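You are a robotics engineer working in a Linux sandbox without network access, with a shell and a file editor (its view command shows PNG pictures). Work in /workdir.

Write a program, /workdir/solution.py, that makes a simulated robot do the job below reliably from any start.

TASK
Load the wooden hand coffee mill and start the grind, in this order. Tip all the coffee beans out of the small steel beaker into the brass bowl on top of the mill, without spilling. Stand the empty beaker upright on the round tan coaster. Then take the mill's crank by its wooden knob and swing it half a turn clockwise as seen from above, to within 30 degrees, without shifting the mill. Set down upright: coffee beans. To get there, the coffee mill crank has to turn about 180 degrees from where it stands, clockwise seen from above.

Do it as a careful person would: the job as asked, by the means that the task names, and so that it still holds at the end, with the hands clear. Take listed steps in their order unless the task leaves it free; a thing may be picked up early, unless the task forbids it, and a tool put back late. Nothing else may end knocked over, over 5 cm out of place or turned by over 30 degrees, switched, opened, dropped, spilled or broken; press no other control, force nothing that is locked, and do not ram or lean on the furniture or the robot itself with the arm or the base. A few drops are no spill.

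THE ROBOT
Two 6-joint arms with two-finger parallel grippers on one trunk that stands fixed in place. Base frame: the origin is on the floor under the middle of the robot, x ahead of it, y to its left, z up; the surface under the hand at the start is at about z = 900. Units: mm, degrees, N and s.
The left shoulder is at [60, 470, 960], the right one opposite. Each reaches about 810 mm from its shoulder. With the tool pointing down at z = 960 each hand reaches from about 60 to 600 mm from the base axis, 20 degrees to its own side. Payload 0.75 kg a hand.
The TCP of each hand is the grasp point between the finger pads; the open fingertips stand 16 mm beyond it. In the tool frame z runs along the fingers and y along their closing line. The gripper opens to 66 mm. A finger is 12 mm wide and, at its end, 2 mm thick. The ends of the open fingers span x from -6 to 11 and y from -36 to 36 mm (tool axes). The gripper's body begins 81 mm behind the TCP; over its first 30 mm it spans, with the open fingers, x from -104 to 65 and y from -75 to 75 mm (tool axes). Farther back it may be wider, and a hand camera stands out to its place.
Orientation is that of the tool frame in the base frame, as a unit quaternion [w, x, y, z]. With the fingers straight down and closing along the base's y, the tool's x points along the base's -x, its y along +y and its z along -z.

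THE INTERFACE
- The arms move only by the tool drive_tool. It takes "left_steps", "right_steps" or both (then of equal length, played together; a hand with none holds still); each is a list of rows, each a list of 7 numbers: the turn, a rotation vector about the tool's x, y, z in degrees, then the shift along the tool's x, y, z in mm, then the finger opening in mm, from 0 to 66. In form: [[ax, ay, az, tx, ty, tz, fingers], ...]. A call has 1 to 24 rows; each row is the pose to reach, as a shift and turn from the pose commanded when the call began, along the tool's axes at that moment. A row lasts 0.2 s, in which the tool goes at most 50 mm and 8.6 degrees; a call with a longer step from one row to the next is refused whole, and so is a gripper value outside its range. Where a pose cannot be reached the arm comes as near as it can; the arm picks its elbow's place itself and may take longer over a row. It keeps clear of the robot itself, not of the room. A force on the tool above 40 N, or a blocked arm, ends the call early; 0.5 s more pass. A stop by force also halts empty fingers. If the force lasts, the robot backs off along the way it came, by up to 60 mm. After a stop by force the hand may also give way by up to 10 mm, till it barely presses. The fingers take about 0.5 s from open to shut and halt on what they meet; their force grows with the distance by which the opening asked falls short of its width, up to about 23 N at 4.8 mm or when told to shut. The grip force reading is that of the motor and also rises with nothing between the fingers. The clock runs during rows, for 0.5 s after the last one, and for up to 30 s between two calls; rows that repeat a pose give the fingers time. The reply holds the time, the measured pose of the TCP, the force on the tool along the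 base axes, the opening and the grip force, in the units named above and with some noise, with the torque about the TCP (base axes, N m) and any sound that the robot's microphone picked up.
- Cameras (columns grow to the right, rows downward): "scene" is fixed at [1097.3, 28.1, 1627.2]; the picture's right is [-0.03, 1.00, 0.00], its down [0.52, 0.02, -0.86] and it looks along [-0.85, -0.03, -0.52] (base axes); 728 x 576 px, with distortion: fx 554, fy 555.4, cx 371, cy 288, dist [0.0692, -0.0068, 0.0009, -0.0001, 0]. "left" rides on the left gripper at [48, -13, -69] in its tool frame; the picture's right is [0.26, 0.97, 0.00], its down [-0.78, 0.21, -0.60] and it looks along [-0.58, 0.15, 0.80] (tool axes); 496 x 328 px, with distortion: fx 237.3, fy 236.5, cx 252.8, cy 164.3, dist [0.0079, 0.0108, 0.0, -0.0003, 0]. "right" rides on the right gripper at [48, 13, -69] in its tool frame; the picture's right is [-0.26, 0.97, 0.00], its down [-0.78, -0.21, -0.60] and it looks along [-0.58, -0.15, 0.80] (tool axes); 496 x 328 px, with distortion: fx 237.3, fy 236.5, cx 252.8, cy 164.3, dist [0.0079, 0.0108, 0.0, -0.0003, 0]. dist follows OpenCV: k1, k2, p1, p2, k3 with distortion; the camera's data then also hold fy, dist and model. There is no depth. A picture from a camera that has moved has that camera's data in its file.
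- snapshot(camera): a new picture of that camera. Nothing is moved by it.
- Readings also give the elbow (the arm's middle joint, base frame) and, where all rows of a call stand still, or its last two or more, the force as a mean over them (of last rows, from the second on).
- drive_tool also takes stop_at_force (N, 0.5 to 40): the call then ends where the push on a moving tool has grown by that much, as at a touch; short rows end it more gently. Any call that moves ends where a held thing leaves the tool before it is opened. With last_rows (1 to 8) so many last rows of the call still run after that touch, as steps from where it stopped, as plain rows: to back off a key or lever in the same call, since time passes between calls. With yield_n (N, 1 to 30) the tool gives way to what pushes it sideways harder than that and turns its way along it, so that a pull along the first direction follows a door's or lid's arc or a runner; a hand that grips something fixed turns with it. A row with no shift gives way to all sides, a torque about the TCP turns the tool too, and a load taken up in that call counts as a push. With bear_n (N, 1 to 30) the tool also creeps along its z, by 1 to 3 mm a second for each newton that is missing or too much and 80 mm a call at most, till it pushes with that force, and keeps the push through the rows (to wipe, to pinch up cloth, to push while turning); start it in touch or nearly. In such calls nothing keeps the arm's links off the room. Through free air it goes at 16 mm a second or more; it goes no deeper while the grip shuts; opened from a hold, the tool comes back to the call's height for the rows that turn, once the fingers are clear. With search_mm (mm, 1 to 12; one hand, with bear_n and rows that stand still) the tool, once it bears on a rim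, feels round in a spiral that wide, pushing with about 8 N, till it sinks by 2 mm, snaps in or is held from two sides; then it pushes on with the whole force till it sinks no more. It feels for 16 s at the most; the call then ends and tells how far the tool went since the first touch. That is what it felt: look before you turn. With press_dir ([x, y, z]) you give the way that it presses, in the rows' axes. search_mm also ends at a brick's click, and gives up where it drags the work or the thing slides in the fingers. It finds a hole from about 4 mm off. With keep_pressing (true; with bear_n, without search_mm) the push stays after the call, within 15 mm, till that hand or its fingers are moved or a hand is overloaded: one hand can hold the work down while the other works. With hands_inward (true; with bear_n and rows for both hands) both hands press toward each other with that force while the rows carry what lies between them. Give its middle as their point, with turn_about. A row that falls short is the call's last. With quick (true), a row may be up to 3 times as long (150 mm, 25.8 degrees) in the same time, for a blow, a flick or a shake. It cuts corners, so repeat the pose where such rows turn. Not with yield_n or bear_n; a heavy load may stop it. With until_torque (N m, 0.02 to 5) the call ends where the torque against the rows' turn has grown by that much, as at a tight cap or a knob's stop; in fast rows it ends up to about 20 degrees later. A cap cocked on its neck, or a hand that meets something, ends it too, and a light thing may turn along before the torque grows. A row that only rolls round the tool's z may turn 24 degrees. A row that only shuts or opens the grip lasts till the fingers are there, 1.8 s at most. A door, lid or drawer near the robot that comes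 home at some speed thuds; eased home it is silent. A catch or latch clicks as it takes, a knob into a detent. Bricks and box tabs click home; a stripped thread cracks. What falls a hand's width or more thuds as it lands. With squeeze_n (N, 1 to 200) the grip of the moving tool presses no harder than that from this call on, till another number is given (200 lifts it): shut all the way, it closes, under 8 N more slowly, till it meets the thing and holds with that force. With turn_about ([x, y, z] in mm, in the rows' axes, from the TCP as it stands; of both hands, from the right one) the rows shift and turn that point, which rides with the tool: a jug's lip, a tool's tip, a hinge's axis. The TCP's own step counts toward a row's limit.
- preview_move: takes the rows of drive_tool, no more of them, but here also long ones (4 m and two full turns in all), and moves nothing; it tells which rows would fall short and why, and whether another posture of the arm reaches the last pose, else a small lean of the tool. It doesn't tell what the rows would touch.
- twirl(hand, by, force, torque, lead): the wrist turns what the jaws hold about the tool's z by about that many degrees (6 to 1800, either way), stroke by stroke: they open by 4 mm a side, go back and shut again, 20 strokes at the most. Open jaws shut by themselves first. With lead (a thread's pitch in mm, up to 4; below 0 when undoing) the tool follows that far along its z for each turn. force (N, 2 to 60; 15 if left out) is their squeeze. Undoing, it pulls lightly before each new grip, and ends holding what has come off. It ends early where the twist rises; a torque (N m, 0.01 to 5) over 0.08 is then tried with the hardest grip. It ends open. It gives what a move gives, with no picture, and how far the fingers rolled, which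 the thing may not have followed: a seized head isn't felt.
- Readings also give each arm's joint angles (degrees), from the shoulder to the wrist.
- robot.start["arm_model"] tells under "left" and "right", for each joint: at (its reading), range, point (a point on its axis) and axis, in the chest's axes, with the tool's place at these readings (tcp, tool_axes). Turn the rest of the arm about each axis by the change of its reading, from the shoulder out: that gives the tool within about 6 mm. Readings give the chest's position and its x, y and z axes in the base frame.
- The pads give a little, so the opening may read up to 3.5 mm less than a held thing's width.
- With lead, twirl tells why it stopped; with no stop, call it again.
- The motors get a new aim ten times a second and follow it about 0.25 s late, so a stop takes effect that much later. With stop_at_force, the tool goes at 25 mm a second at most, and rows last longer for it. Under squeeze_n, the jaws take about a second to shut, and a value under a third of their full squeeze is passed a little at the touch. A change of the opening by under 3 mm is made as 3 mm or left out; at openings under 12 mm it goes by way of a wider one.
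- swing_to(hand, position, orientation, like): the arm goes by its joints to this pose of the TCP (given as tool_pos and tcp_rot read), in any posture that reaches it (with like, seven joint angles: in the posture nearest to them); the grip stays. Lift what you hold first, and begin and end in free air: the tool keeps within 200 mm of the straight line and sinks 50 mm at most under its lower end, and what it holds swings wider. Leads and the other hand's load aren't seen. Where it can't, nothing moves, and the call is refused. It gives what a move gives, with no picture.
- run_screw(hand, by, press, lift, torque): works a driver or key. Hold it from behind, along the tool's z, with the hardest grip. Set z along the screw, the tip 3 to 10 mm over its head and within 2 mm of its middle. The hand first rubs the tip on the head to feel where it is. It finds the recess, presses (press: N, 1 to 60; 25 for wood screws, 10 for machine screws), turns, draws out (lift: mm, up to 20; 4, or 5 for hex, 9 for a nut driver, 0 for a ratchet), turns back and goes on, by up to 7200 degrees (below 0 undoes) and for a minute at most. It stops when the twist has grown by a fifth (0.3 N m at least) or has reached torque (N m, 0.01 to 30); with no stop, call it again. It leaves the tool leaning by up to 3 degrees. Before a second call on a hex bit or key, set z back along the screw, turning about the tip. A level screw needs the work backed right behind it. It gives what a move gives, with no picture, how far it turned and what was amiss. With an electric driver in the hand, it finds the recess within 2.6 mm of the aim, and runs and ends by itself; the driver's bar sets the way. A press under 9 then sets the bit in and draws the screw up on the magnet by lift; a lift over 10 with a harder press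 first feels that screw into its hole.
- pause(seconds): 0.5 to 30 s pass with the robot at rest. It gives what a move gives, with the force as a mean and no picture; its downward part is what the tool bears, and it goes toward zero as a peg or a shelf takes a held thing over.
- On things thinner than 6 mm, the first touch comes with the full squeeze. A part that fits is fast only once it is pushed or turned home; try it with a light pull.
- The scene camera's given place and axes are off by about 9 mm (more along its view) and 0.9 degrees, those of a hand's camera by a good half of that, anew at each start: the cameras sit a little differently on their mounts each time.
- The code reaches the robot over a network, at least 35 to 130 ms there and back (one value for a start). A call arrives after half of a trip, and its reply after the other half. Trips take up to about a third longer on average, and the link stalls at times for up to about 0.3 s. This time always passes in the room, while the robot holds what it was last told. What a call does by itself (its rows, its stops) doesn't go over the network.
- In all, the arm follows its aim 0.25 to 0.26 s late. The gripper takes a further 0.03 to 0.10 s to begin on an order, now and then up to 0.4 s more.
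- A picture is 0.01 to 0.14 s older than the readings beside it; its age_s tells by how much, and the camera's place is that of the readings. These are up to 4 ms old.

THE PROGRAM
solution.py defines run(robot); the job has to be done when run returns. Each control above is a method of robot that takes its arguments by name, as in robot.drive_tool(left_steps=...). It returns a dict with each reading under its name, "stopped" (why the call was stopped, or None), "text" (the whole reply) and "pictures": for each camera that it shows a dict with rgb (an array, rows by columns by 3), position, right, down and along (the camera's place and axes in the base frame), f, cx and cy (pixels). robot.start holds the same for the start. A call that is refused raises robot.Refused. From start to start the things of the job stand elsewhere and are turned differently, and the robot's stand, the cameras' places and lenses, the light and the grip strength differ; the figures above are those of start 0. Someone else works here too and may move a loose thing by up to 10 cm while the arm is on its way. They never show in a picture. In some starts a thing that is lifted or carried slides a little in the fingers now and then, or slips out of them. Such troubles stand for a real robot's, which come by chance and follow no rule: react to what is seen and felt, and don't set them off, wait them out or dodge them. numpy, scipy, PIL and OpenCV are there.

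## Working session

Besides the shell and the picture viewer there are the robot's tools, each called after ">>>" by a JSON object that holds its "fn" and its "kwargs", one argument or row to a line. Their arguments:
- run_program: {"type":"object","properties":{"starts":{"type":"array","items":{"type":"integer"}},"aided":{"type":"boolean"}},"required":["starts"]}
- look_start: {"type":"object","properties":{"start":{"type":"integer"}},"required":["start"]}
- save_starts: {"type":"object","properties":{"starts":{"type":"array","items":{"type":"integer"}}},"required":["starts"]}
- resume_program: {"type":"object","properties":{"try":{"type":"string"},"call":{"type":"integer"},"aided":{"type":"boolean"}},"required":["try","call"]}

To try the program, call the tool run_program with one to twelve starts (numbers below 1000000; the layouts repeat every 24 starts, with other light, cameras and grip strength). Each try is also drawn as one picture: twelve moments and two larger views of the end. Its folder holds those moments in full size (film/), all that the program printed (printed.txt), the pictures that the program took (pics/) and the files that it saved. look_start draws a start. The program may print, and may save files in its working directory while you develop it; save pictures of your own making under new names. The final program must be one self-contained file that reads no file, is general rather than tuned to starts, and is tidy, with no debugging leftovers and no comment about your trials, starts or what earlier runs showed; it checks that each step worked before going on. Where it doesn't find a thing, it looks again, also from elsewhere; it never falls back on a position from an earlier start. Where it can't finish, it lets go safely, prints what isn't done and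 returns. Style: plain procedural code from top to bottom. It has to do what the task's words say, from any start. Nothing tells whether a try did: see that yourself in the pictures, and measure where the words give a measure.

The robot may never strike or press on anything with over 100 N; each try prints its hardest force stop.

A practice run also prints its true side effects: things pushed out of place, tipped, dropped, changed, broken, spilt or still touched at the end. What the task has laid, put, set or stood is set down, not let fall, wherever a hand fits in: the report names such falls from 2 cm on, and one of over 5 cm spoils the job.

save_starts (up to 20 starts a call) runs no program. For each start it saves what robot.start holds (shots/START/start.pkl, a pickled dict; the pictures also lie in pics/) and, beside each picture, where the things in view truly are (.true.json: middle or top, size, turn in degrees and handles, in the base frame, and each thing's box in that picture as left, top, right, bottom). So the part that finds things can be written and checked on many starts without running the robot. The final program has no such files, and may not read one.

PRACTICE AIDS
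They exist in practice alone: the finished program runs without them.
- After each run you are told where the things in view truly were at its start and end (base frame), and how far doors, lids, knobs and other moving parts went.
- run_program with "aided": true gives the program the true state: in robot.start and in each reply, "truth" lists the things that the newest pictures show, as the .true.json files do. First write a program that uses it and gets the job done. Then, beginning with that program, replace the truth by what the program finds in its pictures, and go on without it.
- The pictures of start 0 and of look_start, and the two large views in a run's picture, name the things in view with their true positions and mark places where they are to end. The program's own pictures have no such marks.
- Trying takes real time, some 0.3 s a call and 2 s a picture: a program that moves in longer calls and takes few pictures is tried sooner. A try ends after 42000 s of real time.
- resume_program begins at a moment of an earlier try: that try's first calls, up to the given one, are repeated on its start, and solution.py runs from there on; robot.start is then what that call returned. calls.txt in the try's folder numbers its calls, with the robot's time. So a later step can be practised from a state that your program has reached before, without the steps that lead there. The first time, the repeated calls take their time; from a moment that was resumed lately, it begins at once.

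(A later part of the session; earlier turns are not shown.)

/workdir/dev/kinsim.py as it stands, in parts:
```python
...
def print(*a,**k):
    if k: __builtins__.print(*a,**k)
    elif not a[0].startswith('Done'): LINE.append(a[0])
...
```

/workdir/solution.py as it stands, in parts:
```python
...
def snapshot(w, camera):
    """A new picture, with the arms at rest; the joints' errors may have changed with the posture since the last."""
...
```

```bash
cd /workdir && sed -n 140,330p src/e_job.py
```

```text
        hand = HANDS[np.argmax(merits)]
        rest(w, OTHER[hand])
        pick_cup(w, hand)


def carry_aside(w, taker):
    """Carries the beaker over a free spot where the hand `taker` can get it, a near one if it is loosely held."""
    hand = w.holder
    spots = np.stack(grid([345, 370, 395, 420], np.arange(-275, 276, 25), [TABLE]), 1)
    spots = np.vstack([spots, np.r_[w.x[AT["cup"]][:2], TABLE]])
    for name, room in (("mill", 130), ("coaster", 90)):
        spots = spots[np.linalg.norm(spots - thing_pose(w, name)[0], axis=1) > room]
    merits = [min(plan_set_down(w, hand, spot).merit, plan_grip(w, taker, spot).merit) for spot in spots]
    if max(merits) < -10:
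        raise Stuck("there is no free spot for the beaker")
    way = np.linalg.norm(spots - thing_pose(w, "cup")[0], axis=1)
    near_edge = np.maximum(390 - spots[:, 0], 0) ** 2 / 200
    spot = spots[np.argmax(merits - near_edge - (0.01 if w.firm else 0.1) * way)]
    rest(w, OTHER[hand])
    travel(w, hand, plan_set_down(w, hand, spot).path[-1])
    check_hold(w)
    return spot


def put_aside(w, taker):
    hand = w.holder
    set_down(w, carry_aside(w, taker))
    rest(w, hand)


def regrip(w, taker):
    """Takes the beaker anew, with the same hand or the other, by way of the table."""
    put_aside(w, taker)
    pick_cup(w, taker)


def find_lost_cup(w):
    """Searches for the beaker as it would stand, and then as it would lie on its side."""
    w.fallen = False
    with suppress(Stuck):
        return find(w, "cup")
    w.fallen = True
    find(w, "cup")


def stand_up(w):
    """Takes the fallen beaker from above, lifts it mouth first and stands it on a free spot.

    The hand leans toward the mouth, and more so if it is rolled over, to stay clear of the table once the beaker is up.
    """
    hand = "left" if w.x[AT["cup"]][1] > 0 else "right"
    aside, pitch, roll = grid([-10, 0, 10], [20, 27, 34, 41], [0, 180])
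    penalty = 0.5 * np.abs(aside) + np.where(roll, 3 * (43 - pitch), 0.3 * np.abs(pitch - 27))
    for _ in range(4):
        observe(w, inspect(w, hand, "cup", 75, 240), "mill")
        foot, axes = thing_pose(w, "cup")
        pos, rot = foot + GRIP_HEIGHT * axes[:, 2], axes @ pointing(aside, pitch, roll)
        plans = [best_at_table(w, each, pos, rot, penalty, -35 * axes[:, 1]) for each in HANDS]
        plan = max(plans, key=lambda each: each.merit + 10 * (each.hand == hand))
        if plan.hand != hand:
            rest(w, hand)
            hand = plan.hand
        elif seize(w, plan):
            print("The beaker had fallen on its side" + ("." if w.emptied else "; beans may have been spilt."))
            w.fallen = w.firm = False
            follow(w, hand, plan.path[6:], mm=6, degrees=3)
            return put_aside(w, hand)
    raise Stuck("the fallen beaker cannot be picked up")


# ---------------------------------------------------------------- the pour

def pour_poses(w, side, swivel, lift, tilt):
    """Tool poses (..., tilts) that pour from one side of the bowl; `swivel` is the hand's angle round the beaker."""
    foot, lean = cup_in_tool(w)
    side, swivel, lift = (np.asarray(value, float)[..., None] for value in (side, swivel, lift))
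    lip = (thing_pose(w, "mill")[0] + toward(side) * np.interp(tilt, POUR_TILT, POUR_RADIUS)[:, None]
           + (BOWL_TOP + lift + np.interp(tilt, POUR_TILT, POUR_HEIGHT))[..., None] * Z)
    cup = about(Z, side + 180) @ about(Y, tilt)
    rot = cup @ about(Z, -swivel - azimuth(lean[2])) @ lean.T
    return lip - apply(cup, [CUP_RIM, 0, CUP_HEIGHT]) - apply(rot, foot), rot


def plan_pour(w, hand):
    """The side, swivel and extra height for a pour that keeps clear of the mill, its bridge and its crank."""
    w = SimpleNamespace(**{**vars(w), "holder": hand})
    mill = thing_pose(w, "mill")[0]
    side, swivel, lift = grid(azimuth(SHOULDER[hand] - mill) + np.arange(-120, 121, 10), np.arange(-110, 111, 10),
                              [0, 6, 12])
    q = joint_path(hand, *pour_poses(w, side, swivel, lift, np.linspace(0, POUR_TILT[-1], 11)))
    gap = clearance(w, hand, q, ("other arm",)).min(1)
    in_the_way = w.x[AT["mill"]][2] + w.x[AT["bridge"]][0], w.x[AT["crank"]][0]
    free = np.min([np.abs(wrap(side - angle)) for angle in in_the_way], 0)
    beyond = np.maximum(forward(hand, np.nan_to_num(q))[3][..., 0].max(1) - mill[0] + 50, 0)
    merit = (np.minimum(gap, 30) - 4 * np.maximum(5 - gap, 0) - awkwardness(q) - 1.2 * lift - 0.03 * beyond
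             + 0.05 * free - 0.2 * np.maximum(65 - free, 0))
    best = merit.argmax()
    return SimpleNamespace(merit=merit[best], gap=gap[best], path=q[best], way=(side[best], swivel[best], lift[best]))


def tip(w, way, tilt, degrees):
    """Tilts the held beaker about its lip, from where it is to this tilt, by so many degrees in a row."""
    now = np.degrees(np.arccos(np.clip(thing_pose(w, "cup")[1][2, 2], -1, 1)))
    tilts = np.linspace(now, tilt, int(abs(tilt - now) / 5) + 2)[1:]
    glide(w, w.holder, *pour_poses(w, *way, tilts), degrees=degrees, mm=8)


def in_line(w, view):
    """Measures the mill and the held beaker in one picture; tells whether the mill still stands where it was."""
    before = thing_pose(w, "mill")[0]
    seen = observe(w, view, "mill")
    sight(w, w.holder, view, "cup", 20)
    if not seen or np.linalg.norm(thing_pose(w, "mill")[0] - before) > 15:
        w.known.discard("crank")
    return "crank" in w.known


def looks_empty(w, view):
    """Whether a picture looks into the held beaker and shows only bright steel there, no black beans."""
    sight(w, w.holder, view, "cup", 20)
    (view.eye, view.rot), (foot, rot) = camera_pose(w, view), thing_pose(w, "cup")
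    radius, angle = grid(np.arange(2, 25, 2), np.arange(0, 360, 6))
    mouth = foot + (radius[:, None] * toward(angle) + CUP_HEIGHT * Z) @ rot.T
    light = sample(view.image, project(view, mouth)).mean(-1)
    return unit(view.eye - foot) @ rot[:, 2] > 0.85 and np.mean(light < 0.2 * np.median(view.image)) < 0.01


def still_clear(w, way, tilt):
    """Whether the beaker is firmly held, and the rest of the pour keeps clear of the mill as it now sits."""
    firm = check_hold(w)
    q = joint_path(w.holder, *pour_poses(w, *way, np.linspace(tilt, POUR_TILT[-1], 9)), aimed_joints(w, w.holder))
    return firm and clearance(w, w.holder, q, ("other arm",)).min() > -2


def pour(w, plan):
    """Tips the beans into the bowl while the other hand's camera watches; tells whether the beaker is empty."""
    hand, watcher, side = w.holder, OTHER[w.holder], plan.way[0]
    rest(w, watcher)
    travel(w, hand, plan.path[0])
    if not still_clear(w, plan.way, 0):
        return False
    w.arms[hand].ahead = plan.path
    view = look(w, watcher, thing_pose(w, "mill")[0] + BOWL_TOP * Z + 45 * toward(side), 52, 240, side)
    w.arms[hand].ahead = []
    if not in_line(w, view):
        return False
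    try:
        for tilt in (45, 70, 82, 94, 108):
            tip(w, plan.way, tilt, 4 if tilt <= 70 else 1.2)
            if not still_clear(w, plan.way, tilt) or (tilt <= 70 and not in_line(w, snapshot(w, watcher))):
                return False
        tip(w, plan.way, POUR_TILT[-1], 1.5)
        check_hold(w)
        tip(w, plan.way, 45, 4)
        if looks_empty(w, snapshot(w, watcher)):
            return True
    finally:
        if holds_cup(w, hand):
            tip(w, plan.way, 0, 5)
    carry_aside(w, watcher)
    return looks_empty(w, look(w, watcher, thing_pose(w, "cup")[0] + CUP_HEIGHT * Z, 82, 220))


def load_mill(w):
    """Picks up the beaker and empties it into the mill, with the hand that has more room for it."""
    for _ in range(8):
        survey(w)
        take_cup(w)
        if "crank" not in w.known:
            continue
        plan, other = (plan_pour(w, hand) for hand in (w.holder, OTHER[w.holder]))
        if other.gap > 2 and other.merit > plan.merit + 15:
            regrip(w, OTHER[w.holder])
        elif not w.firm or plan.gap < 2:
            regrip(w, w.holder)
        elif pour(w, plan):
            w.emptied = True
            return rest(w, OTHER[w.holder])
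    raise Stuck("the beaker does not come empty")


# ---------------------------------------------------------------- the coaster

def on_coaster(w, within):
    """Looks whether the beaker stands upright on the coaster, at most so far from its middle."""
    if w.holder or np.linalg.norm(w.x[AT["cup"]][:2] - w.x[AT["coaster"]]) > COASTER_RADIUS:
        return False
    hand = "left" if w.x[AT["cup"]][1] > 0 else "right"
    rest(w, OTHER[hand])
    loosen(w, "coaster", 8)
    if not observe(w, inspect(w, hand, "cup", 65, 240), "coaster"):
```

```bash
cd /workdir && sed -n 1,64p src/e_job.py; cat build.sh; ls dev; cat dev/x_resume.py; sed -n 68,105p runs/035_start125/calls.txt; cat runs/035_start126/printed.txt; ls runs/035_start126 runs/035_start126/pics runs/035_start126/film
```

```text
# ---------------------------------------------------------------- the beaker

def corner_path(pos, rot, tilt=0 * Z):
    """Tool poses (..., steps) that come along the fingers' line to `pos`, and then rise while they turn by `tilt`."""
    back, rise = np.r_[np.linspace(70, 0, 6), np.zeros(4)][:, None], np.r_[np.zeros(5), np.linspace(0, 1, 5)][:, None]
    rot = rot[..., None, :, :]
    return pos[..., None, :] - back * rot[..., 2] + 55 * rise * Z, turn(rise * tilt) @ rot


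def best_at_table(w, hand, pos, rot, penalty, tilt=0 * Z):
    """Of tool poses at a beaker on the table, the best one: its merit, its joint path in and up, and its rotation.

    The hand keeps to the robot's side of the beaker, since other things may stand beyond it.
    """
    q = joint_path(hand, *corner_path(pos, rot, tilt))
    centres, radii = arm_balls(hand, np.nan_to_num(q[:, :6]), OPEN)
    beyond = np.maximum((centres[..., 0] + radii).max((1, 2)) - np.maximum(pos[..., 0] + 50, 470), 0)
    merit = (path_merit(w, hand, q, 28, ("cup", "table", "other arm")) - penalty - 0.5 * beyond
             - 0.06 * np.abs(np.nan_to_num(q[..., 3])).max(1))
    best = merit.argmax()
    return SimpleNamespace(merit=merit[best], hand=hand, path=q[best], rot=rot[best])


def plan_grip(w, hand, foot):
    heading, pitch = grid(azimuth(foot - SHOULDER[hand]) + np.arange(-80, 81, 8), [23, 27, 33, 40])
    return best_at_table(w, hand, foot + GRIP_HEIGHT * Z, pointing(heading, pitch), 0.8 * (pitch - 23))


def plan_set_down(w, hand, foot):
    held, lean = cup_in_tool(w)
    rot = about(Z, azimuth(foot - SHOULDER[hand]) + np.arange(-80, 81, 5) - azimuth(lean[2])) @ lean.T
    swivel = np.linalg.norm(turn_vector(rot @ tool_pose(w, hand)[1].T), axis=1)
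    return best_at_table(w, hand, foot - rot @ held, rot, (0.02 if w.firm else 0.1) * swivel)


def holds_cup(w, hand):
    return abs(w.reply[f"{hand}_width"] - GRIP_WIDTH) < 12


def check_hold(w):
    """Measures with the hand's own camera how the beaker has slid and turned in the fingers; tells if it is firm."""
    view, width = snapshot(w, w.holder), w.reply[f"{w.holder}_width"]
    (pos, rot), (foot, lean) = tool_pose(w, w.holder), w.grasp
    field, scores, errors = edge_field(view, 3), [], []
    for tilt, down in zip(*grid(np.arange(-36, 37, 4), np.arange(-26, 60, 12))):
        slides = np.stack(grid(down + np.arange(0, 12, 2), [0], np.arange(-24, 34, 2)), 1)
        score = match(view, field, "cup", pos + (about(Y, tilt) @ foot + slides) @ rot.T, rot @ about(Y, tilt) @ lean)
        scores.append(score.max())
        errors.append(np.r_[tilt * Y, slides[score.argmax()]])
    likeliest = np.array(errors)[np.argsort(scores)[-4:]]
    fits = [fit(w, view, "cup", *reset(w.x, w.cov, "grasp", error, PRIOR["grasp"])) for error in likeliest]
    fits.append(fit(w, view, "cup", w.x, w.cov))
    merits = np.array([credit(each) * each.share ** 0.5 for each in fits]) + [0, 0, 0, 0, 0.05]
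    if adopt(w, "cup", fits[merits.argmax()], leniency=0.18):
        foot, lean = cup_in_tool(w)
        height = -foot @ lean[:, 2]
        w.firm, w.width = 25 < height < 66 and (foot + height * lean[:, 2])[2] < 10, width
    elif abs(width - w.width) > 0.7:
        w.firm = False
    return w.firm


#!/bin/bash
# ./build.sh            -> the plain program;  ./build.sh dev [extra.py] -> with logging
cd /workdir
if [ "$1" = dev ]; then cat src/*.py $2 dev/z_log.py > solution.py; else cat src/*.py > solution.py; fi
python -m py_compile solution.py && wc -l solution.py
base.py
e1.py
e2.py
e3.py
hold.py
kin.py
kinfall.py
kinsim.py
multi.py
off.py
show.py
sum.py
t1.py
t10.py
t11.py
t12.py
t13.py
t14.py
t15.py
t16.py
t17.py
t18.py
t19.py
t2.py
t20.py
t21.py
t22.py
t23.py
t24.py
t25.py
t26.py
t27.py
t28.py
t29.py
t3.py
t30.py
t31.py
t32.py
t33.py
t34.py
t35.py
t36.py
t37.py
t4.py
t5.py
t6.py
t7.py
t8.py
t9.py
vis0.py
x_crank.py
x_fall.py
x_play.py
x_resume.py
x_var.py
z_log.py

# ---- resume shim
_begin0=begin
def begin(robot):
    start=dict(robot.pause(seconds=0.6))
    print({h:start[h+'_tool_pos'] for h in HANDS})
    start['pictures']={h:robot.snapshot(camera=h)['pictures'][h] for h in HANDS}
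    robot.start=start
    return _begin0(robot)
68 114.0 s swing_to
69 115.2 s pause
70 115.3 s snapshot
71 117.8 s swing_to
72 118.6 s drive_tool
73 120.0 s drive_tool
74 121.4 s drive_tool
75 122.9 s drive_tool
76 124.3 s drive_tool
77 125.3 s drive_tool
78 126.4 s drive_tool
79 127.4 s drive_tool
80 128.4 s drive_tool
81 129.4 s drive_tool
82 130.5 s drive_tool
83 132.1 s drive_tool
84 135.1 s drive_tool
85 136.8 s swing_to
86 139.2 s swing_to
87 140.9 s swing_to
88 142.1 s pause
89 142.3 s snapshot
90 144.5 s swing_to
91 146.8 s swing_to
92 148.1 s pause
93 148.2 s snapshot
94 152.3 s swing_to
95 153.5 s pause
96 153.6 s snapshot
97 155.7 s drive_tool
98 156.9 s pause
99 157.1 s snapshot
100 159.0 s drive_tool
101 163.2 s drive_tool
102 168.6 s drive_tool
103 170.2 s drive_tool
104 172.9 s drive_tool
105 174.2 s swing_to
Done: the beans are in the mill, the beaker stands on the coaster and the crank is turned.
runs/035_start126:
calls.txt
film
film.png
pics
printed.txt
solution.py

runs/035_start126/film:
00_0s.png
01_8s.png
02_24s.png
03_40s.png
04_57s.png
05_78s.png
06_94s.png
07_116s.png
08_139s.png
09_170s.png
10_206s.png
11_243s.png

runs/035_start126/pics:
000_left.json
000_left.png
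000_right.json
000_right.png
000_scene.json
000_scene.png
002_scene.json
002_scene.png
004_scene.json
004_scene.png
006_scene.json
006_scene.png
011_left.json
011_left.png
016_right.json
016_right.png
022_right.json
022_right.png
026_right.json
026_right.png
033_right.json
033_right.png
042_right.json
042_right.png
046_left.json
046_left.png
050_right.json
050_right.png
052_left.json
052_left.png
056_right.json
056_right.png
058_left.json
058_left.png
062_right.json
062_right.png
066_right.json
066_right.png
069_right.json
069_right.png
073_right.json
073_right.png
078_left.json
078_left.png
087_right.json
087_right.png
089_right.json
089_right.png
093_left.json
093_left.png
108_left.json
108_left.png
112_right.json
112_right.png
116_right.json
116_right.png
119_right.json
119_right.png
130_right.json
130_right.png
134_right.json
134_right.png
137_right.json
137_right.png
147_right.json
147_right.png
152_right.json
152_right.png
155_right.json
155_right.png
166_right.json
166_right.png
171_left.json
171_left.png
```

```bash
cd /workdir && cat dev/z_log.py && ./build.sh dev
```

```text
# ================= development logging =================
import pickle, time, traceback, sys
np.set_printoptions(precision=1, suppress=True, linewidth=200)
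_LOG=[]; _TXT=open('log.txt','w'); _TRUTH={}; _N=[0]; _W=[None]
def note(*a):
    print(*a, file=_TXT, flush=True)
class _Robot:
    def __init__(s, r): s.r=r; s.start=r.start; s.Refused=r.Refused; s.n=0; s.take(r.start)
    def take(s, r):
        for t in r.get('truth') or []: _TRUTH[t['name']]=t
    def __getattr__(s, name):
        def call(**kw):
            s.n+=1
            try: r=getattr(s.r,name)(**kw)
            except s.Refused as e:
                note(s.n,name,'REFUSED',e); raise
            s.take(r)
            if name not in ('snapshot','pause'):
                h=kw.get('hand') or ('left' if 'left_steps' in kw else 'right')
                w=_W[0]; arm=w.arms[h]; p,R=read_pose(r,h); a,A,_,_=forward(h,arm.aim)
                stack=[f.name for f in traceback.extract_stack()[:-1] if f.name not in ('_run_module_as_main','_run_code','<module>','run','_run','call','drive','follow','wrapped')][-3:]
                extra=[f'{k}={str(v)[:90]}' for k,v in r.items() if k not in ('text','pictures','truth','time_s') and not k.startswith(('left','right','chest')) and v]
                note(f"{s.n} t{r['time_s']:.1f} {'/'.join(stack)} {h[0]} n{len(kw.get(h+'_steps',[]))} pos{p} miss{p-a} rot{turn_vector(R@A.T)} q{read_joints(r,h).round(0).astype(int)} F{np.array(r[h+'_ft_force'])} w{r[h+'_width']} g{r[h+'_finger_force']}",*extra)
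            _LOG.append((name,{k:v for k,v in kw.items()},{k:v for k,v in r.items() if k!='pictures'}))
            return r
        return call
_begin,_snapshot,_fit,_adopt,_run=begin,snapshot,fit,adopt,run
_LAST=[None]; _VIEWS=[]
def begin(robot):
    w=_W[0]=_begin(robot); note('mounts',{h:round(m.quality,2) for h,m in w.mounts.items()}); return w
def _state(w):
    return pickle.loads(pickle.dumps(SimpleNamespace(**{k:v for k,v in vars(w).items() if k not in('robot','reply')},reply={k:v for k,v in w.reply.items() if k!='pictures'})))
def snapshot(w,camera):
    v=_snapshot(w,camera); v.n=len(_VIEWS); v.drawn=[]; _LAST[0]=v
    stack=[f.name for f in traceback.extract_stack()[:-1] if f.name not in ('_run_module_as_main','_run_code','<module>','run','_run')][-3:]
    v.tag='/'.join(stack); v.state=_state(w); v.truth=dict(_TRUTH); _VIEWS.append(v); note(f'   picture {v.n} {camera} {v.tag}')
    return v
def fit(w,view,name,x,cov,guess=None):
    r=_fit(w,view,name,x,cov,guess)
    if x is w.x and (r.quality<GOOD_FIT[name] or r.surprise>25): note(f'      poor {name} q{r.quality:.2f} share{r.share:.2f} surprise{r.surprise:.0f}')
    return r
def adopt(w,name,result,*a,**k):
    before=thing_pose(w,name)[0]; ok=_adopt(w,name,result,*a,**k); v=_LAST[0]
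    foot,rot=thing_pose(w,name); t=_TRUTH.get({'mill':'coffee mill','cup':'coffee bean cup','coaster':'coaster','crank':'coffee mill crank'}[name])
    err=''
    if t:
        if name=='crank': err=f"err {wrap(w.x[AT['crank']][0]-azimuth(np.array(t['handles'][0])-t['pivot'])):.1f} {foot-t['handles'][0]} true mill {_TRUTH['coffee mill']['centre'][:2]} {_TRUTH['coffee mill']['yaw']} now {t['now']}"
        else:
            e=foot+rot[:,2]*{'mill':92,'cup':42.5,'coaster':3.5}[name]-t['centre']; err=f'err {e}'
            if name=='cup': err+=f" tilt {np.degrees(np.arccos(rot[2,2].clip(-1,1))):.0f}/{t.get('tilt')}"
    note(f"      {'adopt' if ok else 'FAIL'} {name} q{result.quality:.2f} share{result.share:.2f} surprise{result.surprise:.0f} at {foot} moved {foot-before} {err}", w.x[AT['grasp']] if name=='cup' and w.holder else w.x[AT[name]][-1].round(1) if name in('mill','crank') else '')
    if ok:
        v.eye,v.rot=camera_pose(w,v); v.drawn.append(project(v,foot+seen_outline(w,v,name,foot,rot)[0]))
    return ok
def run(robot):
    t0=time.process_time()
    try: _run(_Robot(robot))
    except Exception: note(traceback.format_exc()); print(traceback.format_exc()[-400:])
    finally:
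        for v in _VIEWS: v.image=np.clip(v.image*140+.5,0,255).astype(np.uint8); v.fingers=v.fingers.astype(np.uint8)
        pickle.dump((_LOG,_VIEWS),open('log.pkl','wb'))
        w=_W[0]; note('joints',w.x[AT['left joints']],w.x[AT['right joints']],'cpu',round(time.process_time()-t0))
1693 solution.py
```

>>> {"fn": "run_program", "kwargs": {
  "starts": [126]
}}

```text
start 126: the program ran to its end; ended at 254 s after 158 calls; force stops 0; side effects: none; picture: runs/036_start126/film.png
truly, at the start (base frame, mm): coffee bean cup middle [306.0, -332.0, 943.0], turned -32.0 degrees; coffee mill middle [450.0, -64.0, 992.0], turned 84.0 degrees; coaster middle [292.0, 65.0, 903.0], turned -100.0 degrees; coffee mill crank middle [490.0, -26.0, 1113.0], turned to 40.0 degrees (shut 0.0, open 360.0); egg cup middle [330.0, -609.0, 924.0], turned 90.0 degrees; water jug middle [581.0, -442.0, 975.0], turned -100.0 degrees; wooden spoon middle [560.0, -690.0, 908.0], turned -87.0 degrees
truly, at the end (base frame, mm): coffee bean cup middle [297.0, 63.0, 950.0], turned 81.0 degrees; coffee mill middle [450.0, -64.0, 992.0], turned 83.0 degrees; coaster middle [292.0, 65.0, 904.0], turned -100.0 degrees; coffee mill crank middle [415.0, -106.0, 1114.0], turned to 214.0 degrees (shut 0.0, open 360.0); egg cup middle [330.0, -609.0, 924.0], turned 90.0 degrees; water jug middle [581.0, -442.0, 975.0], turned -100.0 degrees; wooden spoon middle [560.0, -690.0, 908.0], turned -87.0 degrees
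truly, parts that move: coffee mill crank turns from 0 (shut) to 360 (open) degrees: 40 at the start, 40 to 214 on the way, 214 at the end; soda maker button slides from 0 (shut) to 12 (open) mm: -0 at the start, -0 to -0 on the way, -0 at the end; kitchen scale tare button slides from 0 (shut) to 2 (open) mm: -0 at the start, -0 to -0 on the way, -0 at the end
Done: the beans are in the mill, the beaker stands on the coaster and the crank is turned.
```

```bash
cd /workdir && grep -n "set_down\|place_cup\|coaster" runs/036_start126/log.txt | cut -c1-260 | head -60; sed -n 62,84p runs/036_start126/calls.txt
```

```text
7:      adopt coaster q0.85 share1.00 surprise0 at [287.1  57.1 900. ] moved [287.1  57.1   0. ]  
14:      adopt coaster q0.75 share1.00 surprise0 at [290.6  68.8 900. ] moved [0.5 0.8 0. ]  
97:74 t113.7 stand_on_coaster/travel/swing r n0 pos[ 401.  -273.8 1107.9] miss[ 2.  -0.6 -0. ] rot[ 0.2 -0.4  0.1] q[ 29 -24 120   4  30   0] F[12.7  5.1  1.8] w51.2 g28.7
100:77 t117.0 stand_on_coaster/travel/swing r n0 pos[ 237.   -93.6 1032.1] miss[ 1.1 -0.2  0.4] rot[ 0.3  0.1 -0.4] q[ 64 -16 128   3  14   2] F[ 1.8 -0.3  5.7] w51.2 g29.1
101:78 t118.4 stand_on_coaster/travel/swing r n0 pos[301.8  51.9 981.3] miss[-3.2  1.  -0.1] rot[ 0.2 -0.3  0.3] q[65 17 99  2 10  2] F[ -7.1 -12.3   0.6] w51.2 g29.0
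102:   picture 23 right stand_on_coaster/check_hold
105:   picture 24 left stand_on_coaster/inspect/look
106:      poor coaster q0.29 share1.00 surprise1
107:      adopt coaster q0.74 share0.96 surprise0 at [294.  69. 900.] moved [0.3 2.  0. ]  
114:85 t126.6 stand_on_coaster/set_down/glide r n1 pos[302.1  51.7 981.6] miss[ 0.3  2.  -1.2] rot[ 0.   0.1 -0.1] q[65 17 99  4 10  0] F[ 6.4 13.9 -4.4] w51.2 g28.2
115:86 t128.0 set_down/shift/glide r n4 pos[300.4  51.1 970. ] miss[-1.7  1.5 -0.9] rot[0.1 0.  0.3] q[ 65  18 100   7   8  -2] F[-0.7  1.   5.6] w51.2 g28.8
116:87 t128.9 set_down/shift/glide r n2 pos[301.6  51.  958.5] miss[-0.7  1.5 -0.4] rot[-0.1  0.1 -0.1] q[ 65  19 101   5   6   0] F[2.2 1.7 5.1] w51.2 g28.9
117:88 t130.0 set_down/shift/glide r n2 pos[299.5  50.2 946.1] miss[-2.9  0.6 -0.8] rot[-0.1 -0.   0.3] q[ 65  20 102   7   4  -3] F[2.  2.  5.8] w51.2 g28.9
118:89 t131.9 set_down/shift/glide r n7 pos[304.4  49.1 934.4] miss[-4.5  1.3 -2.2] rot[-0.   0.6  1.3] q[ 65  21 103  -4   2   8] F[-1.4  1.5  5.1] w51.2 g29.4
119:90 t133.1 set_down/shift/glide r n3 pos[302.8  50.5 931.5] miss[-1.7  0.9  0.3] rot[ 0.1 -0.   0.2] q[ 65  21 103  -7   1  11] F[0.3 2.5 6.4] w51.2 g28.7
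120:91 t134.1 set_down/shift/glide r n2 pos[302.6  50.5 927.5] miss[-1.9  0.9 -0.7] rot[ 0.1 -0.   0.2] q[ 65  22 104  -7   0  11] F[0.5 2.5 5.1] w51.2 g28.6
121:92 t135.0 set_down/shift/glide r n2 pos[302.5  50.1 925.1] miss[-2.   0.5 -0.1] rot[-0.2  0.1  0.2] q[ 65  22 104  -7   0  11] F[-0.7 -0.9  4.3] w51.2 g28.9
122:93 t136.0 set_down/shift/glide r n2 pos[303.5  50.  923. ] miss[-1.   0.4  0.7] rot[-0.   0.2  0.1] q[ 65  22 104  -8   0  12] F[0.9 3.8 5.4] w51.2 g28.4
123:94 t137.2 set_down/shift/glide r n2 pos[304.5  50.8 923.9] miss[-0.1  1.2  4.6] rot[ 0.5 -0.2  0.1] q[ 65  22 104  -4  -1   8] F[0.  2.  7.6] w51.2 g28.8
124:95 t138.1 set_down/shift/glide r n2 pos[301.3  50.6 923.5] miss[-3.2  1.   1.6] rot[-0.   0.   0.3] q[ 65  22 104  -1   0   5] F[ 1.1  1.6 -7.5] w51.2 g28.7
125:96 t139.7 stand_on_coaster/set_down/set_fingers r n4 pos[302.9  50.1 924.1] miss[-1.6  0.5  2.2] rot[ 0.1 -0.   0.2] q[ 65  22 104  -2   0   6] F[ 2.6  6.5 -4.4] w66.0 g0.1
126:97 t142.6 set_down/shift/glide r n12 pos[279.8  -3.7 959.6] miss[-0.1 -0.4 -0.9] rot[-0.2 -0.   0.2] q[ 65   9 116  -2   1   6] F[ 6.5 13.1 -5.2] w66.0 g0.0
130:   picture 25 left on_coaster/inspect/look
133:      poor coaster q0.52 share0.71 surprise0
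134:      poor coaster q0.53 share0.71 surprise0
135:      adopt coaster q0.75 share0.69 surprise1 at [286.9  67.5 900. ] moved [-1.9 -0.7  0. ]  
194:   picture 36 left on_coaster/inspect/look
197:      poor coaster q0.48 share0.71 surprise1
198:      poor coaster q0.44 share0.71 surprise0
199:      poor coaster q0.35 share0.62 surprise7
200:      adopt coaster q0.70 share0.71 surprise0 at [287.   68.5 900. ] moved [0.5 1.6 0. ]  
62 89.6 s pause
63 89.7 s snapshot
64 93.8 s drive_tool
65 95.0 s pause
66 95.0 s snapshot
67 101.0 s drive_tool
68 103.6 s drive_tool
69 104.7 s pause
70 104.8 s snapshot
71 107.8 s drive_tool
72 110.4 s swing_to
73 113.7 s swing_to
74 114.8 s pause
75 114.9 s snapshot
76 117.0 s swing_to
77 118.4 s swing_to
78 119.5 s pause
79 119.5 s snapshot
80 122.1 s swing_to
81 123.3 s pause
82 123.3 s snapshot
83 125.7 s swing_to
84 126.6 s drive_tool
```

```bash
cd /workdir && sed -n 330,520p src/e_job.py
```

```text
    if not observe(w, inspect(w, hand, "cup", 65, 240), "coaster"):
        observe(w, inspect(w, hand, "coaster", 80, 260), "cup")
    rest(w, hand)
    return np.linalg.norm(w.x[AT["cup"]][:2] - w.x[AT["coaster"]]) < within


def stand_on_coaster(w, within=13):
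    """Stands the beaker on the coaster, unless it is seen to stand there."""
    for _ in range(8):
        survey(w)
        if on_coaster(w, within):
            return
        take_cup(w)
        hand, watcher = w.holder, OTHER[w.holder]
        top = thing_pose(w, "coaster")[0] + COASTER_HEIGHT * Z
        plan = plan_set_down(w, hand, top)
        if plan.merit < min(12, plan_set_down(w, watcher, top).merit):
            regrip(w, watcher)
            continue
        if plan.merit < -15:
            raise Stuck("the coaster is out of reach")
        rest(w, watcher)
        travel(w, hand, plan.path[-1])
        check_hold(w)
        loosen(w, "coaster", 8)
        sight(w, hand, inspect(w, watcher, "coaster", 40, 260), "cup", 20)
        rest(w, watcher)
        if np.linalg.norm(thing_pose(w, "coaster")[0][:2] - top[:2]) < 25:
            set_down(w, thing_pose(w, "coaster")[0] + COASTER_HEIGHT * Z)
    raise Stuck("the beaker does not come to stand on the coaster")


def keep_on_coaster(w):
    """Looks once more, and puts the beaker back if its foot no longer rests wholly on the coaster."""
    stand_on_coaster(w, COASTER_RADIUS - CUP_FOOT)


# ---------------------------------------------------------------- the crank

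def crank_to_go(w):
    """How many degrees the crank has yet to turn clockwise on the mill."""
    return (w.x[AT["crank"]][0] - w.x[AT["mill"]][2] - w.crank_goal + 90) % 360 - 90


def pushing(w, heading, sweep):
    """1 for a stroke that pushes the knob along the fingers, -1 for one that pulls it, 0 for one that goes sideways."""
    return np.sign(sweep) * np.sin(np.radians(w.x[AT["crank"]][0] - sweep / 2 - heading))


def stroke_poses(w, heading, pitch, sweep, along):
    """Tool poses (..., steps) that come up to the knob, take it clockwise by `sweep` and draw back; and the knob's way.

    The knob is fixed to the crank, so the hand turns with it, by the share `along`; `heading` is its heading halfway.
    The hand bears a little down and outward, which keeps the mill on its feet. A pushed knob creeps toward the palm and
    a pulled one toward the tips, so it is taken at the other end of the pads.
    """
    share = np.r_[0, 0, np.linspace(0, 1, 9), 1, 1]
    bearing = np.interp(share, [0, 0.125, 1], [0, 0.4, 1])[:, None]
    heading, pitch, sweep, along = (np.asarray(value, float)[..., None] for value in (heading, pitch, sweep, along))
    back = (np.r_[54, 26, np.zeros(9), 26, 54] + 8.5 + 3.5 * pushing(w, heading, sweep))[..., None]
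    knob = thing_pose(w, "mill")[0] + (CRANK_LENGTH + 2 * bearing) * toward(w.x[AT["crank"]][0] - sweep * share)
    rot = pointing(heading - along * sweep * (share - 0.5), pitch + 0 * share)
    return knob + (KNOB_GRIP - 9 * bearing) * Z - back * rot[..., 2] - 3 * rot[..., 0], rot, knob


def plan_stroke(w, hand, failed):
    """One hand's best next stroke: a long one, sideways, clear of the mill, and unlike those that failed."""
    mill, to_go = thing_pose(w, "mill")[0], crank_to_go(w)
    sweeps = to_go / np.unique(np.ceil(abs(to_go) / np.array([66, 48, 36, 24])))
    heading, pitch, sweep, along = grid(azimuth(mill - SHOULDER[hand]) + np.arange(-70, 71, 7), np.arange(4, 56, 5),
                                        sweeps, [1, 0.7])
    pos, rot, knob = stroke_poses(w, heading, pitch, sweep, along)
    q = joint_path(hand, pos, rot)
    centres, radii = arm_balls(hand, np.nan_to_num(q), OPEN)
    over_crank = (to_rod(centres, mill + 196 * Z, knob[:, :, None] + 196 * Z, 7) - radii).min((1, 2))
    alike = sum(np.exp(-((heading - each.way[0]) / 20) ** 2 - ((pitch - each.way[1]) / 12) ** 2)
                for each in failed if each.hand == hand)
    merit = (path_merit(w, hand, q, np.minimum(over_crank, 12), ("crank", "other arm"))
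             - 3 * np.abs(pushing(w, heading, sweep)) - 4 * alike
             + np.abs(sweep) * (0.1 - 0.3 * (1 - along)) - 0.02 * np.abs(np.nan_to_num(q[..., 3])).max(1))
    best = merit.argmax()
    return SimpleNamespace(merit=merit[best], hand=hand, start=q[best, 0],
                           way=(heading[best], pitch[best], sweep[best], along[best]))


def stroke(w, plan):
    """Takes the knob, swings it by one stroke and lets go; does nothing if the knob is not where it is expected.

    The grip is light, so that the fingers slip on the knob before they drag the mill.
    """
    hand = plan.hand
    travel(w, hand, plan.start)
    for step in (1, 2):
        if not sight(w, hand, snapshot(w, hand), "crank", 32):
            return follow(w, hand, plan.start[None], mm=8)
        pos, rot, _ = stroke_poses(w, *plan.way)
        glide(w, hand, pos[step:step + 1], rot[step], mm=6)
    if abs(set_fingers(w, hand, 0, squeeze_n=KNOB_SQUEEZE) - 2 * KNOB_RADIUS) < 5:
        with suppress(Stopped):
            glide(w, hand, pos[3:-2], rot[3:-2], mm=4, degrees=3)
        w.x, w.cov = reset(w.x, w.cov, "crank", azimuth(tool_pose(w, hand)[0] - thing_pose(w, "mill")[0]), [5])
    set_fingers(w, hand, OPEN)
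    shift(w, hand, -55 * tool_pose(w, hand)[1][:, 2], mm=8)


def turn_crank(w):
    """Takes the crank by its knob half a turn clockwise, stroke by stroke, and measures how far it went."""
    survey(w)
    hand, tried, left_before = "left" if thing_pose(w, "mill")[0][1] > 0 else "right", [], np.inf
    for _ in range(18):
        rest(w, OTHER[hand])
        inspect_mill(w, hand)
        if -20 < crank_to_go(w) < 10:
            return rest(w, hand)
        if abs(crank_to_go(w)) < left_before - 10:
            tried, left_before = [], abs(crank_to_go(w))
        plans = [plan_stroke(w, each, tried) for each in HANDS]
        plan = max(plans, key=lambda each: each.merit + 2.5 * (each.hand == hand))
        if plan.merit < -12:
            raise Stuck("the knob is out of reach")
        if plan.hand == hand:
            stroke(w, plan)
            tried.append(plan)
        hand = plan.hand
    raise Stuck("the crank does not follow the hand")


# ---------------------------------------------------------------- the job

def begin(robot):
    """The program's knowledge of the world, before it has seen anything."""
    start = robot.start
    w = SimpleNamespace(robot=robot, reply=start, x=np.zeros(ENDS[-1]), known=set(), holder=None, grasp=None,
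                        cov=np.diag(np.concatenate(list(PRIOR.values())) ** 2), pictured={}, mounts={}, arms={},
                        firm=False, width=OPEN, fallen=False, emptied=False, crank_goal=None)
    for hand in HANDS:
        q = w.pictured[hand] = read_joints(start, hand)
        w.mounts[hand] = find_mount(start["pictures"][hand], start, hand)
        w.arms[hand] = SimpleNamespace(command=read_pose(start, hand), aim=q, home=q, sense=np.zeros(6), ahead=[],
                                       opening=OPEN)
    return w


def recover(w):
    """After a mishap: gets the free hands out of the way, and stands a loosely held or fallen beaker on the table."""
    if w.holder and not holds_cup(w, w.holder):
        w.holder = None
        w.known.discard("cup")
    for hand in HANDS:
        w.arms[hand].ahead = []
        if hand != w.holder:
            if w.arms[hand].opening < OPEN:
                set_fingers(w, hand, OPEN)
            rest(w, hand)
    if w.holder and not w.firm:
        put_aside(w, w.holder)
    if "mill" in w.known and "cup" not in w.known:
        find_lost_cup(w)
    if w.fallen:
        stand_up(w)


def run(robot):
    w = begin(robot)
    steps = [(load_mill, "tip the beans into the mill"), (stand_on_coaster, "stand the beaker on the coaster"),
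             (turn_crank, "swing the crank half a turn"), (keep_on_coaster, "check that the beaker is still in place")]
    troubles = (Stuck, robot.Refused, ValueError, cv2.error)
    for hand in HANDS:
        with suppress(*troubles):
            calibrate(w, hand)
    for _ in range(8):
        try:
            recover(w)
            while steps:
                steps[0][0](w)
                steps.pop(0)
            print("Done: the beans are in the mill, the beaker stands on the coaster and the crank is turned.")
            return
        except troubles as trouble:
            print(f"Trouble while trying to {steps[0][1]}: {trouble}.")
    w.firm = False
    with suppress(*troubles):
        recover(w)
    print("Not done: " + "; ".join(words for _, words in steps) + ".")
```

```bash
cd /workdir && cat > dev/probe.py <<'EOF'
def run(robot):
    r = robot.start
    print({k: r[k] for k in ("time_s", "right_tool_pos", "right_joint angles", "right_width", "right_ft_force", "stopped") if k in r})
    print(r.get("text", "")[:300])
    r = robot.snapshot(camera="scene")
    for t in r.get("truth") or []:
        if "cup" in t["name"] and "bean" in t["name"]:
            print(t["centre"], t.get("tilt"))
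EOF
cp dev/probe.py solution.py
```

```text
(no output)
```

>>> {"fn": "resume_program", "kwargs": {
  "try": "035_start126",
  "call": 77,
  "aided": true
}}

```text
start 126: the program ran to its end; ended at 120 s after 1 calls; force stops 0; side effects: bean cup is still touched; picture: runs/037_start126/film.png
truly, at the start (base frame, mm): coffee bean cup middle [306.0, -332.0, 943.0], turned -32.0 degrees; coffee mill middle [450.0, -64.0, 992.0], turned 84.0 degrees; coaster middle [292.0, 65.0, 903.0], turned -100.0 degrees; coffee mill crank middle [490.0, -26.0, 1113.0], turned to 40.0 degrees (shut 0.0, open 360.0); egg cup middle [330.0, -609.0, 924.0], turned 90.0 degrees; water jug middle [581.0, -442.0, 975.0], turned -100.0 degrees; wooden spoon middle [560.0, -690.0, 908.0], turned -87.0 degrees
truly, at the end (base frame, mm): coffee bean cup middle [289.0, 68.0, 1011.0], turned 82.0 degrees; coffee mill middle [450.0, -64.0, 992.0], turned 84.0 degrees; coaster middle [292.0, 65.0, 903.0], turned -100.0 degrees; coffee mill crank middle [490.0, -26.0, 1114.0], turned to 40.0 degrees (shut 0.0, open 360.0); orange half middle [675.0, 55.0, 931.0], turned -90.0 degrees; fruit board middle [675.0, 100.0, 907.0], turned -90.0 degrees; orange half middle [675.0, 145.0, 931.0], turned -90.0 degrees
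truly, parts that move: coffee mill crank turns from 0 (shut) to 360 (open) degrees: 40 at the start, 40 to 40 on the way, 40 at the end
{'time_s': 120.3, 'right_tool_pos': [304.9, 55.6, 1003.9], 'right_joint angles': [65.1, 15.2, 0.0, 100.6, -4.6, 4.0, 10.1], 'right_width': 53.5, 'right_ft_force': [1.4, -0.5, -11.0], 'stopped': None}
time_s: 120.3
left_tool_pos: [299.8, 464.2, 1160.4]
left_tcp_rot: [0.004, -0.032, 0.999, -0.03]
left_ft_force: [-6.7, -0.1, -7.4]
left_ft_torque: [0.05, -0.12, 0.0]
left_width: 66.0
left_finger_force: 0.0
left_joint angles: [-1.4, -19.9, 0.0, 90.9, 3.5, 108.4, 3.4]
left_elbow: [13.9, 469.0, 1262.0]

[289.0, 68.0, 1011.0] 2
```

>>> {"fn": "resume_program", "kwargs": {
  "try": "035_start126",
  "call": 78,
  "aided": true
}}

```text
start 126: the program ran to its end; ended at 123 s after 1 calls; force stops 0; side effects: bean cup is still touched; bean cup does not stay where it was left; picture: runs/038_start126/film.png
truly, at the start (base frame, mm): coffee bean cup middle [306.0, -332.0, 943.0], turned -32.0 degrees; coffee mill middle [450.0, -64.0, 992.0], turned 84.0 degrees; coaster middle [292.0, 65.0, 903.0], turned -100.0 degrees; coffee mill crank middle [490.0, -26.0, 1113.0], turned to 40.0 degrees (shut 0.0, open 360.0); egg cup middle [330.0, -609.0, 924.0], turned 90.0 degrees; water jug middle [581.0, -442.0, 975.0], turned -100.0 degrees; wooden spoon middle [560.0, -690.0, 908.0], turned -87.0 degrees
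truly, at the end (base frame, mm): coffee bean cup middle [288.0, 70.0, 1006.0], turned 82.0 degrees; coffee mill middle [450.0, -64.0, 992.0], turned 84.0 degrees; coaster middle [292.0, 65.0, 903.0], turned -100.0 degrees; coffee mill crank middle [490.0, -26.0, 1114.0], turned to 40.0 degrees (shut 0.0, open 360.0); orange half middle [675.0, 55.0, 931.0], turned -90.0 degrees; fruit board middle [675.0, 100.0, 907.0], turned -90.0 degrees; orange half middle [675.0, 145.0, 931.0], turned -90.0 degrees
truly, parts that move: coffee mill crank turns from 0 (shut) to 360 (open) degrees: 40 at the start, 40 to 40 on the way, 40 at the end
{'time_s': 123.2, 'right_tool_pos': [310.4, 57.1, 1003.7], 'right_joint angles': [65.3, 15.8, 0.0, 101.1, -71.9, 2.1, 77.1], 'right_width': 53.5, 'right_ft_force': [-1.0, -1.2, 0.8], 'stopped': None}
time_s: 123.2
left_tool_pos: [300.0, 464.2, 1160.7]
left_tcp_rot: [0.004, -0.032, 0.999, -0.03]
left_ft_force: [-5.4, 0.1, -5.5]
left_ft_torque: [0.04, -0.1, -0.01]
left_width: 66.0
left_finger_force: 0.0
left_joint angles: [-1.4, -19.8, 0.0, 90.8, 3.5, 108.4, 3.4]
left_elbow: [13.9, 469.0, 1262.0]

[288.0, 70.0, 1006.0] 1
```

>>> {"fn": "resume_program", "kwargs": {
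  "try": "035_start126",
  "call": 79,
  "aided": true
}}

```text
start 126: the program ran to its end; ended at 124 s after 1 calls; force stops 0; side effects: bean cup is still touched; bean cup does not stay where it was left; picture: runs/039_start126/film.png
truly, at the start (base frame, mm): coffee bean cup middle [306.0, -332.0, 943.0], turned -32.0 degrees; coffee mill middle [450.0, -64.0, 992.0], turned 84.0 degrees; coaster middle [292.0, 65.0, 903.0], turned -100.0 degrees; coffee mill crank middle [490.0, -26.0, 1113.0], turned to 40.0 degrees (shut 0.0, open 360.0); egg cup middle [330.0, -609.0, 924.0], turned 90.0 degrees; water jug middle [581.0, -442.0, 975.0], turned -100.0 degrees; wooden spoon middle [560.0, -690.0, 908.0], turned -87.0 degrees
truly, at the end (base frame, mm): coffee bean cup middle [286.0, 69.0, 1001.0], turned 82.0 degrees; coffee mill middle [450.0, -64.0, 992.0], turned 84.0 degrees; coaster middle [292.0, 65.0, 903.0], turned -100.0 degrees; coffee mill crank middle [490.0, -26.0, 1114.0], turned to 40.0 degrees (shut 0.0, open 360.0); orange half middle [675.0, 55.0, 931.0], turned -90.0 degrees; fruit board middle [675.0, 100.0, 907.0], turned -90.0 degrees; orange half middle [675.0, 145.0, 931.0], turned -90.0 degrees
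truly, parts that move: coffee mill crank turns from 0 (shut) to 360 (open) degrees: 40 at the start, 40 to 40 on the way, 40 at the end
{'time_s': 124.0, 'right_tool_pos': [308.9, 56.7, 1000.3], 'right_joint angles': [65.3, 15.9, 0.0, 101.6, -78.8, 1.7, 84.1], 'right_width': 53.5, 'right_ft_force': [-0.4, 0.2, 0.1], 'stopped': None}
time_s: 124.0
left_tool_pos: [300.1, 464.3, 1160.8]
left_tcp_rot: [0.004, -0.032, 0.999, -0.03]
left_ft_force: [-5.2, 0.1, -5.1]
left_ft_torque: [0.04, -0.1, -0.01]
left_width: 66.0
left_finger_force: 0.0
left_joint angles: [-1.4, -19.8, 0.0, 90.8, 3.5, 108.4, 3.4]
left_elbow: [13.9, 469.0, 1262.0]

[286.0, 69.0, 1001.0] 1
```

>>> {"fn": "resume_program", "kwargs": {
  "try": "035_start126",
  "call": 80,
  "aided": true
}}

```text
start 126: the program ran to its end; ended at 128 s after 1 calls; force stops 0; side effects: bean cup is still touched; picture: runs/040_start126/film.png
truly, at the start (base frame, mm): coffee bean cup middle [306.0, -332.0, 943.0], turned -32.0 degrees; coffee mill middle [450.0, -64.0, 992.0], turned 84.0 degrees; coaster middle [292.0, 65.0, 903.0], turned -100.0 degrees; coffee mill crank middle [490.0, -26.0, 1113.0], turned to 40.0 degrees (shut 0.0, open 360.0); egg cup middle [330.0, -609.0, 924.0], turned 90.0 degrees; water jug middle [581.0, -442.0, 975.0], turned -100.0 degrees; wooden spoon middle [560.0, -690.0, 908.0], turned -87.0 degrees
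truly, at the end (base frame, mm): coffee bean cup middle [285.0, 68.0, 1015.0], turned 82.0 degrees; coffee mill middle [450.0, -64.0, 992.0], turned 84.0 degrees; coaster middle [292.0, 65.0, 903.0], turned -100.0 degrees; coffee mill crank middle [490.0, -26.0, 1114.0], turned to 40.0 degrees (shut 0.0, open 360.0); orange half middle [675.0, 55.0, 931.0], turned -90.0 degrees; fruit board middle [675.0, 100.0, 907.0], turned -90.0 degrees; orange half middle [675.0, 145.0, 931.0], turned -90.0 degrees
truly, parts that move: coffee mill crank turns from 0 (shut) to 360 (open) degrees: 40 at the start, 40 to 40 on the way, 40 at the end
{'time_s': 128.2, 'right_tool_pos': [299.5, 55.6, 1007.7], 'right_joint angles': [65.7, 14.6, 0.0, 100.6, -5.7, 4.9, 11.1], 'right_width': 53.5, 'right_ft_force': [1.0, -0.8, -10.6], 'stopped': None}
time_s: 128.2
left_tool_pos: [300.3, 464.3, 1161.0]
left_tcp_rot: [0.005, -0.032, 0.999, -0.03]
left_ft_force: [-4.0, 0.4, -3.5]
left_ft_torque: [0.04, -0.08, -0.01]
left_width: 66.0
left_finger_force: 0.0
left_joint angles: [-1.4, -19.8, 0.0, 90.7, 3.5, 108.5, 3.4]
left_elbow: [14.9, 469.0, 1262.0]
[285.0, 68.0, 1015.0] 1
```

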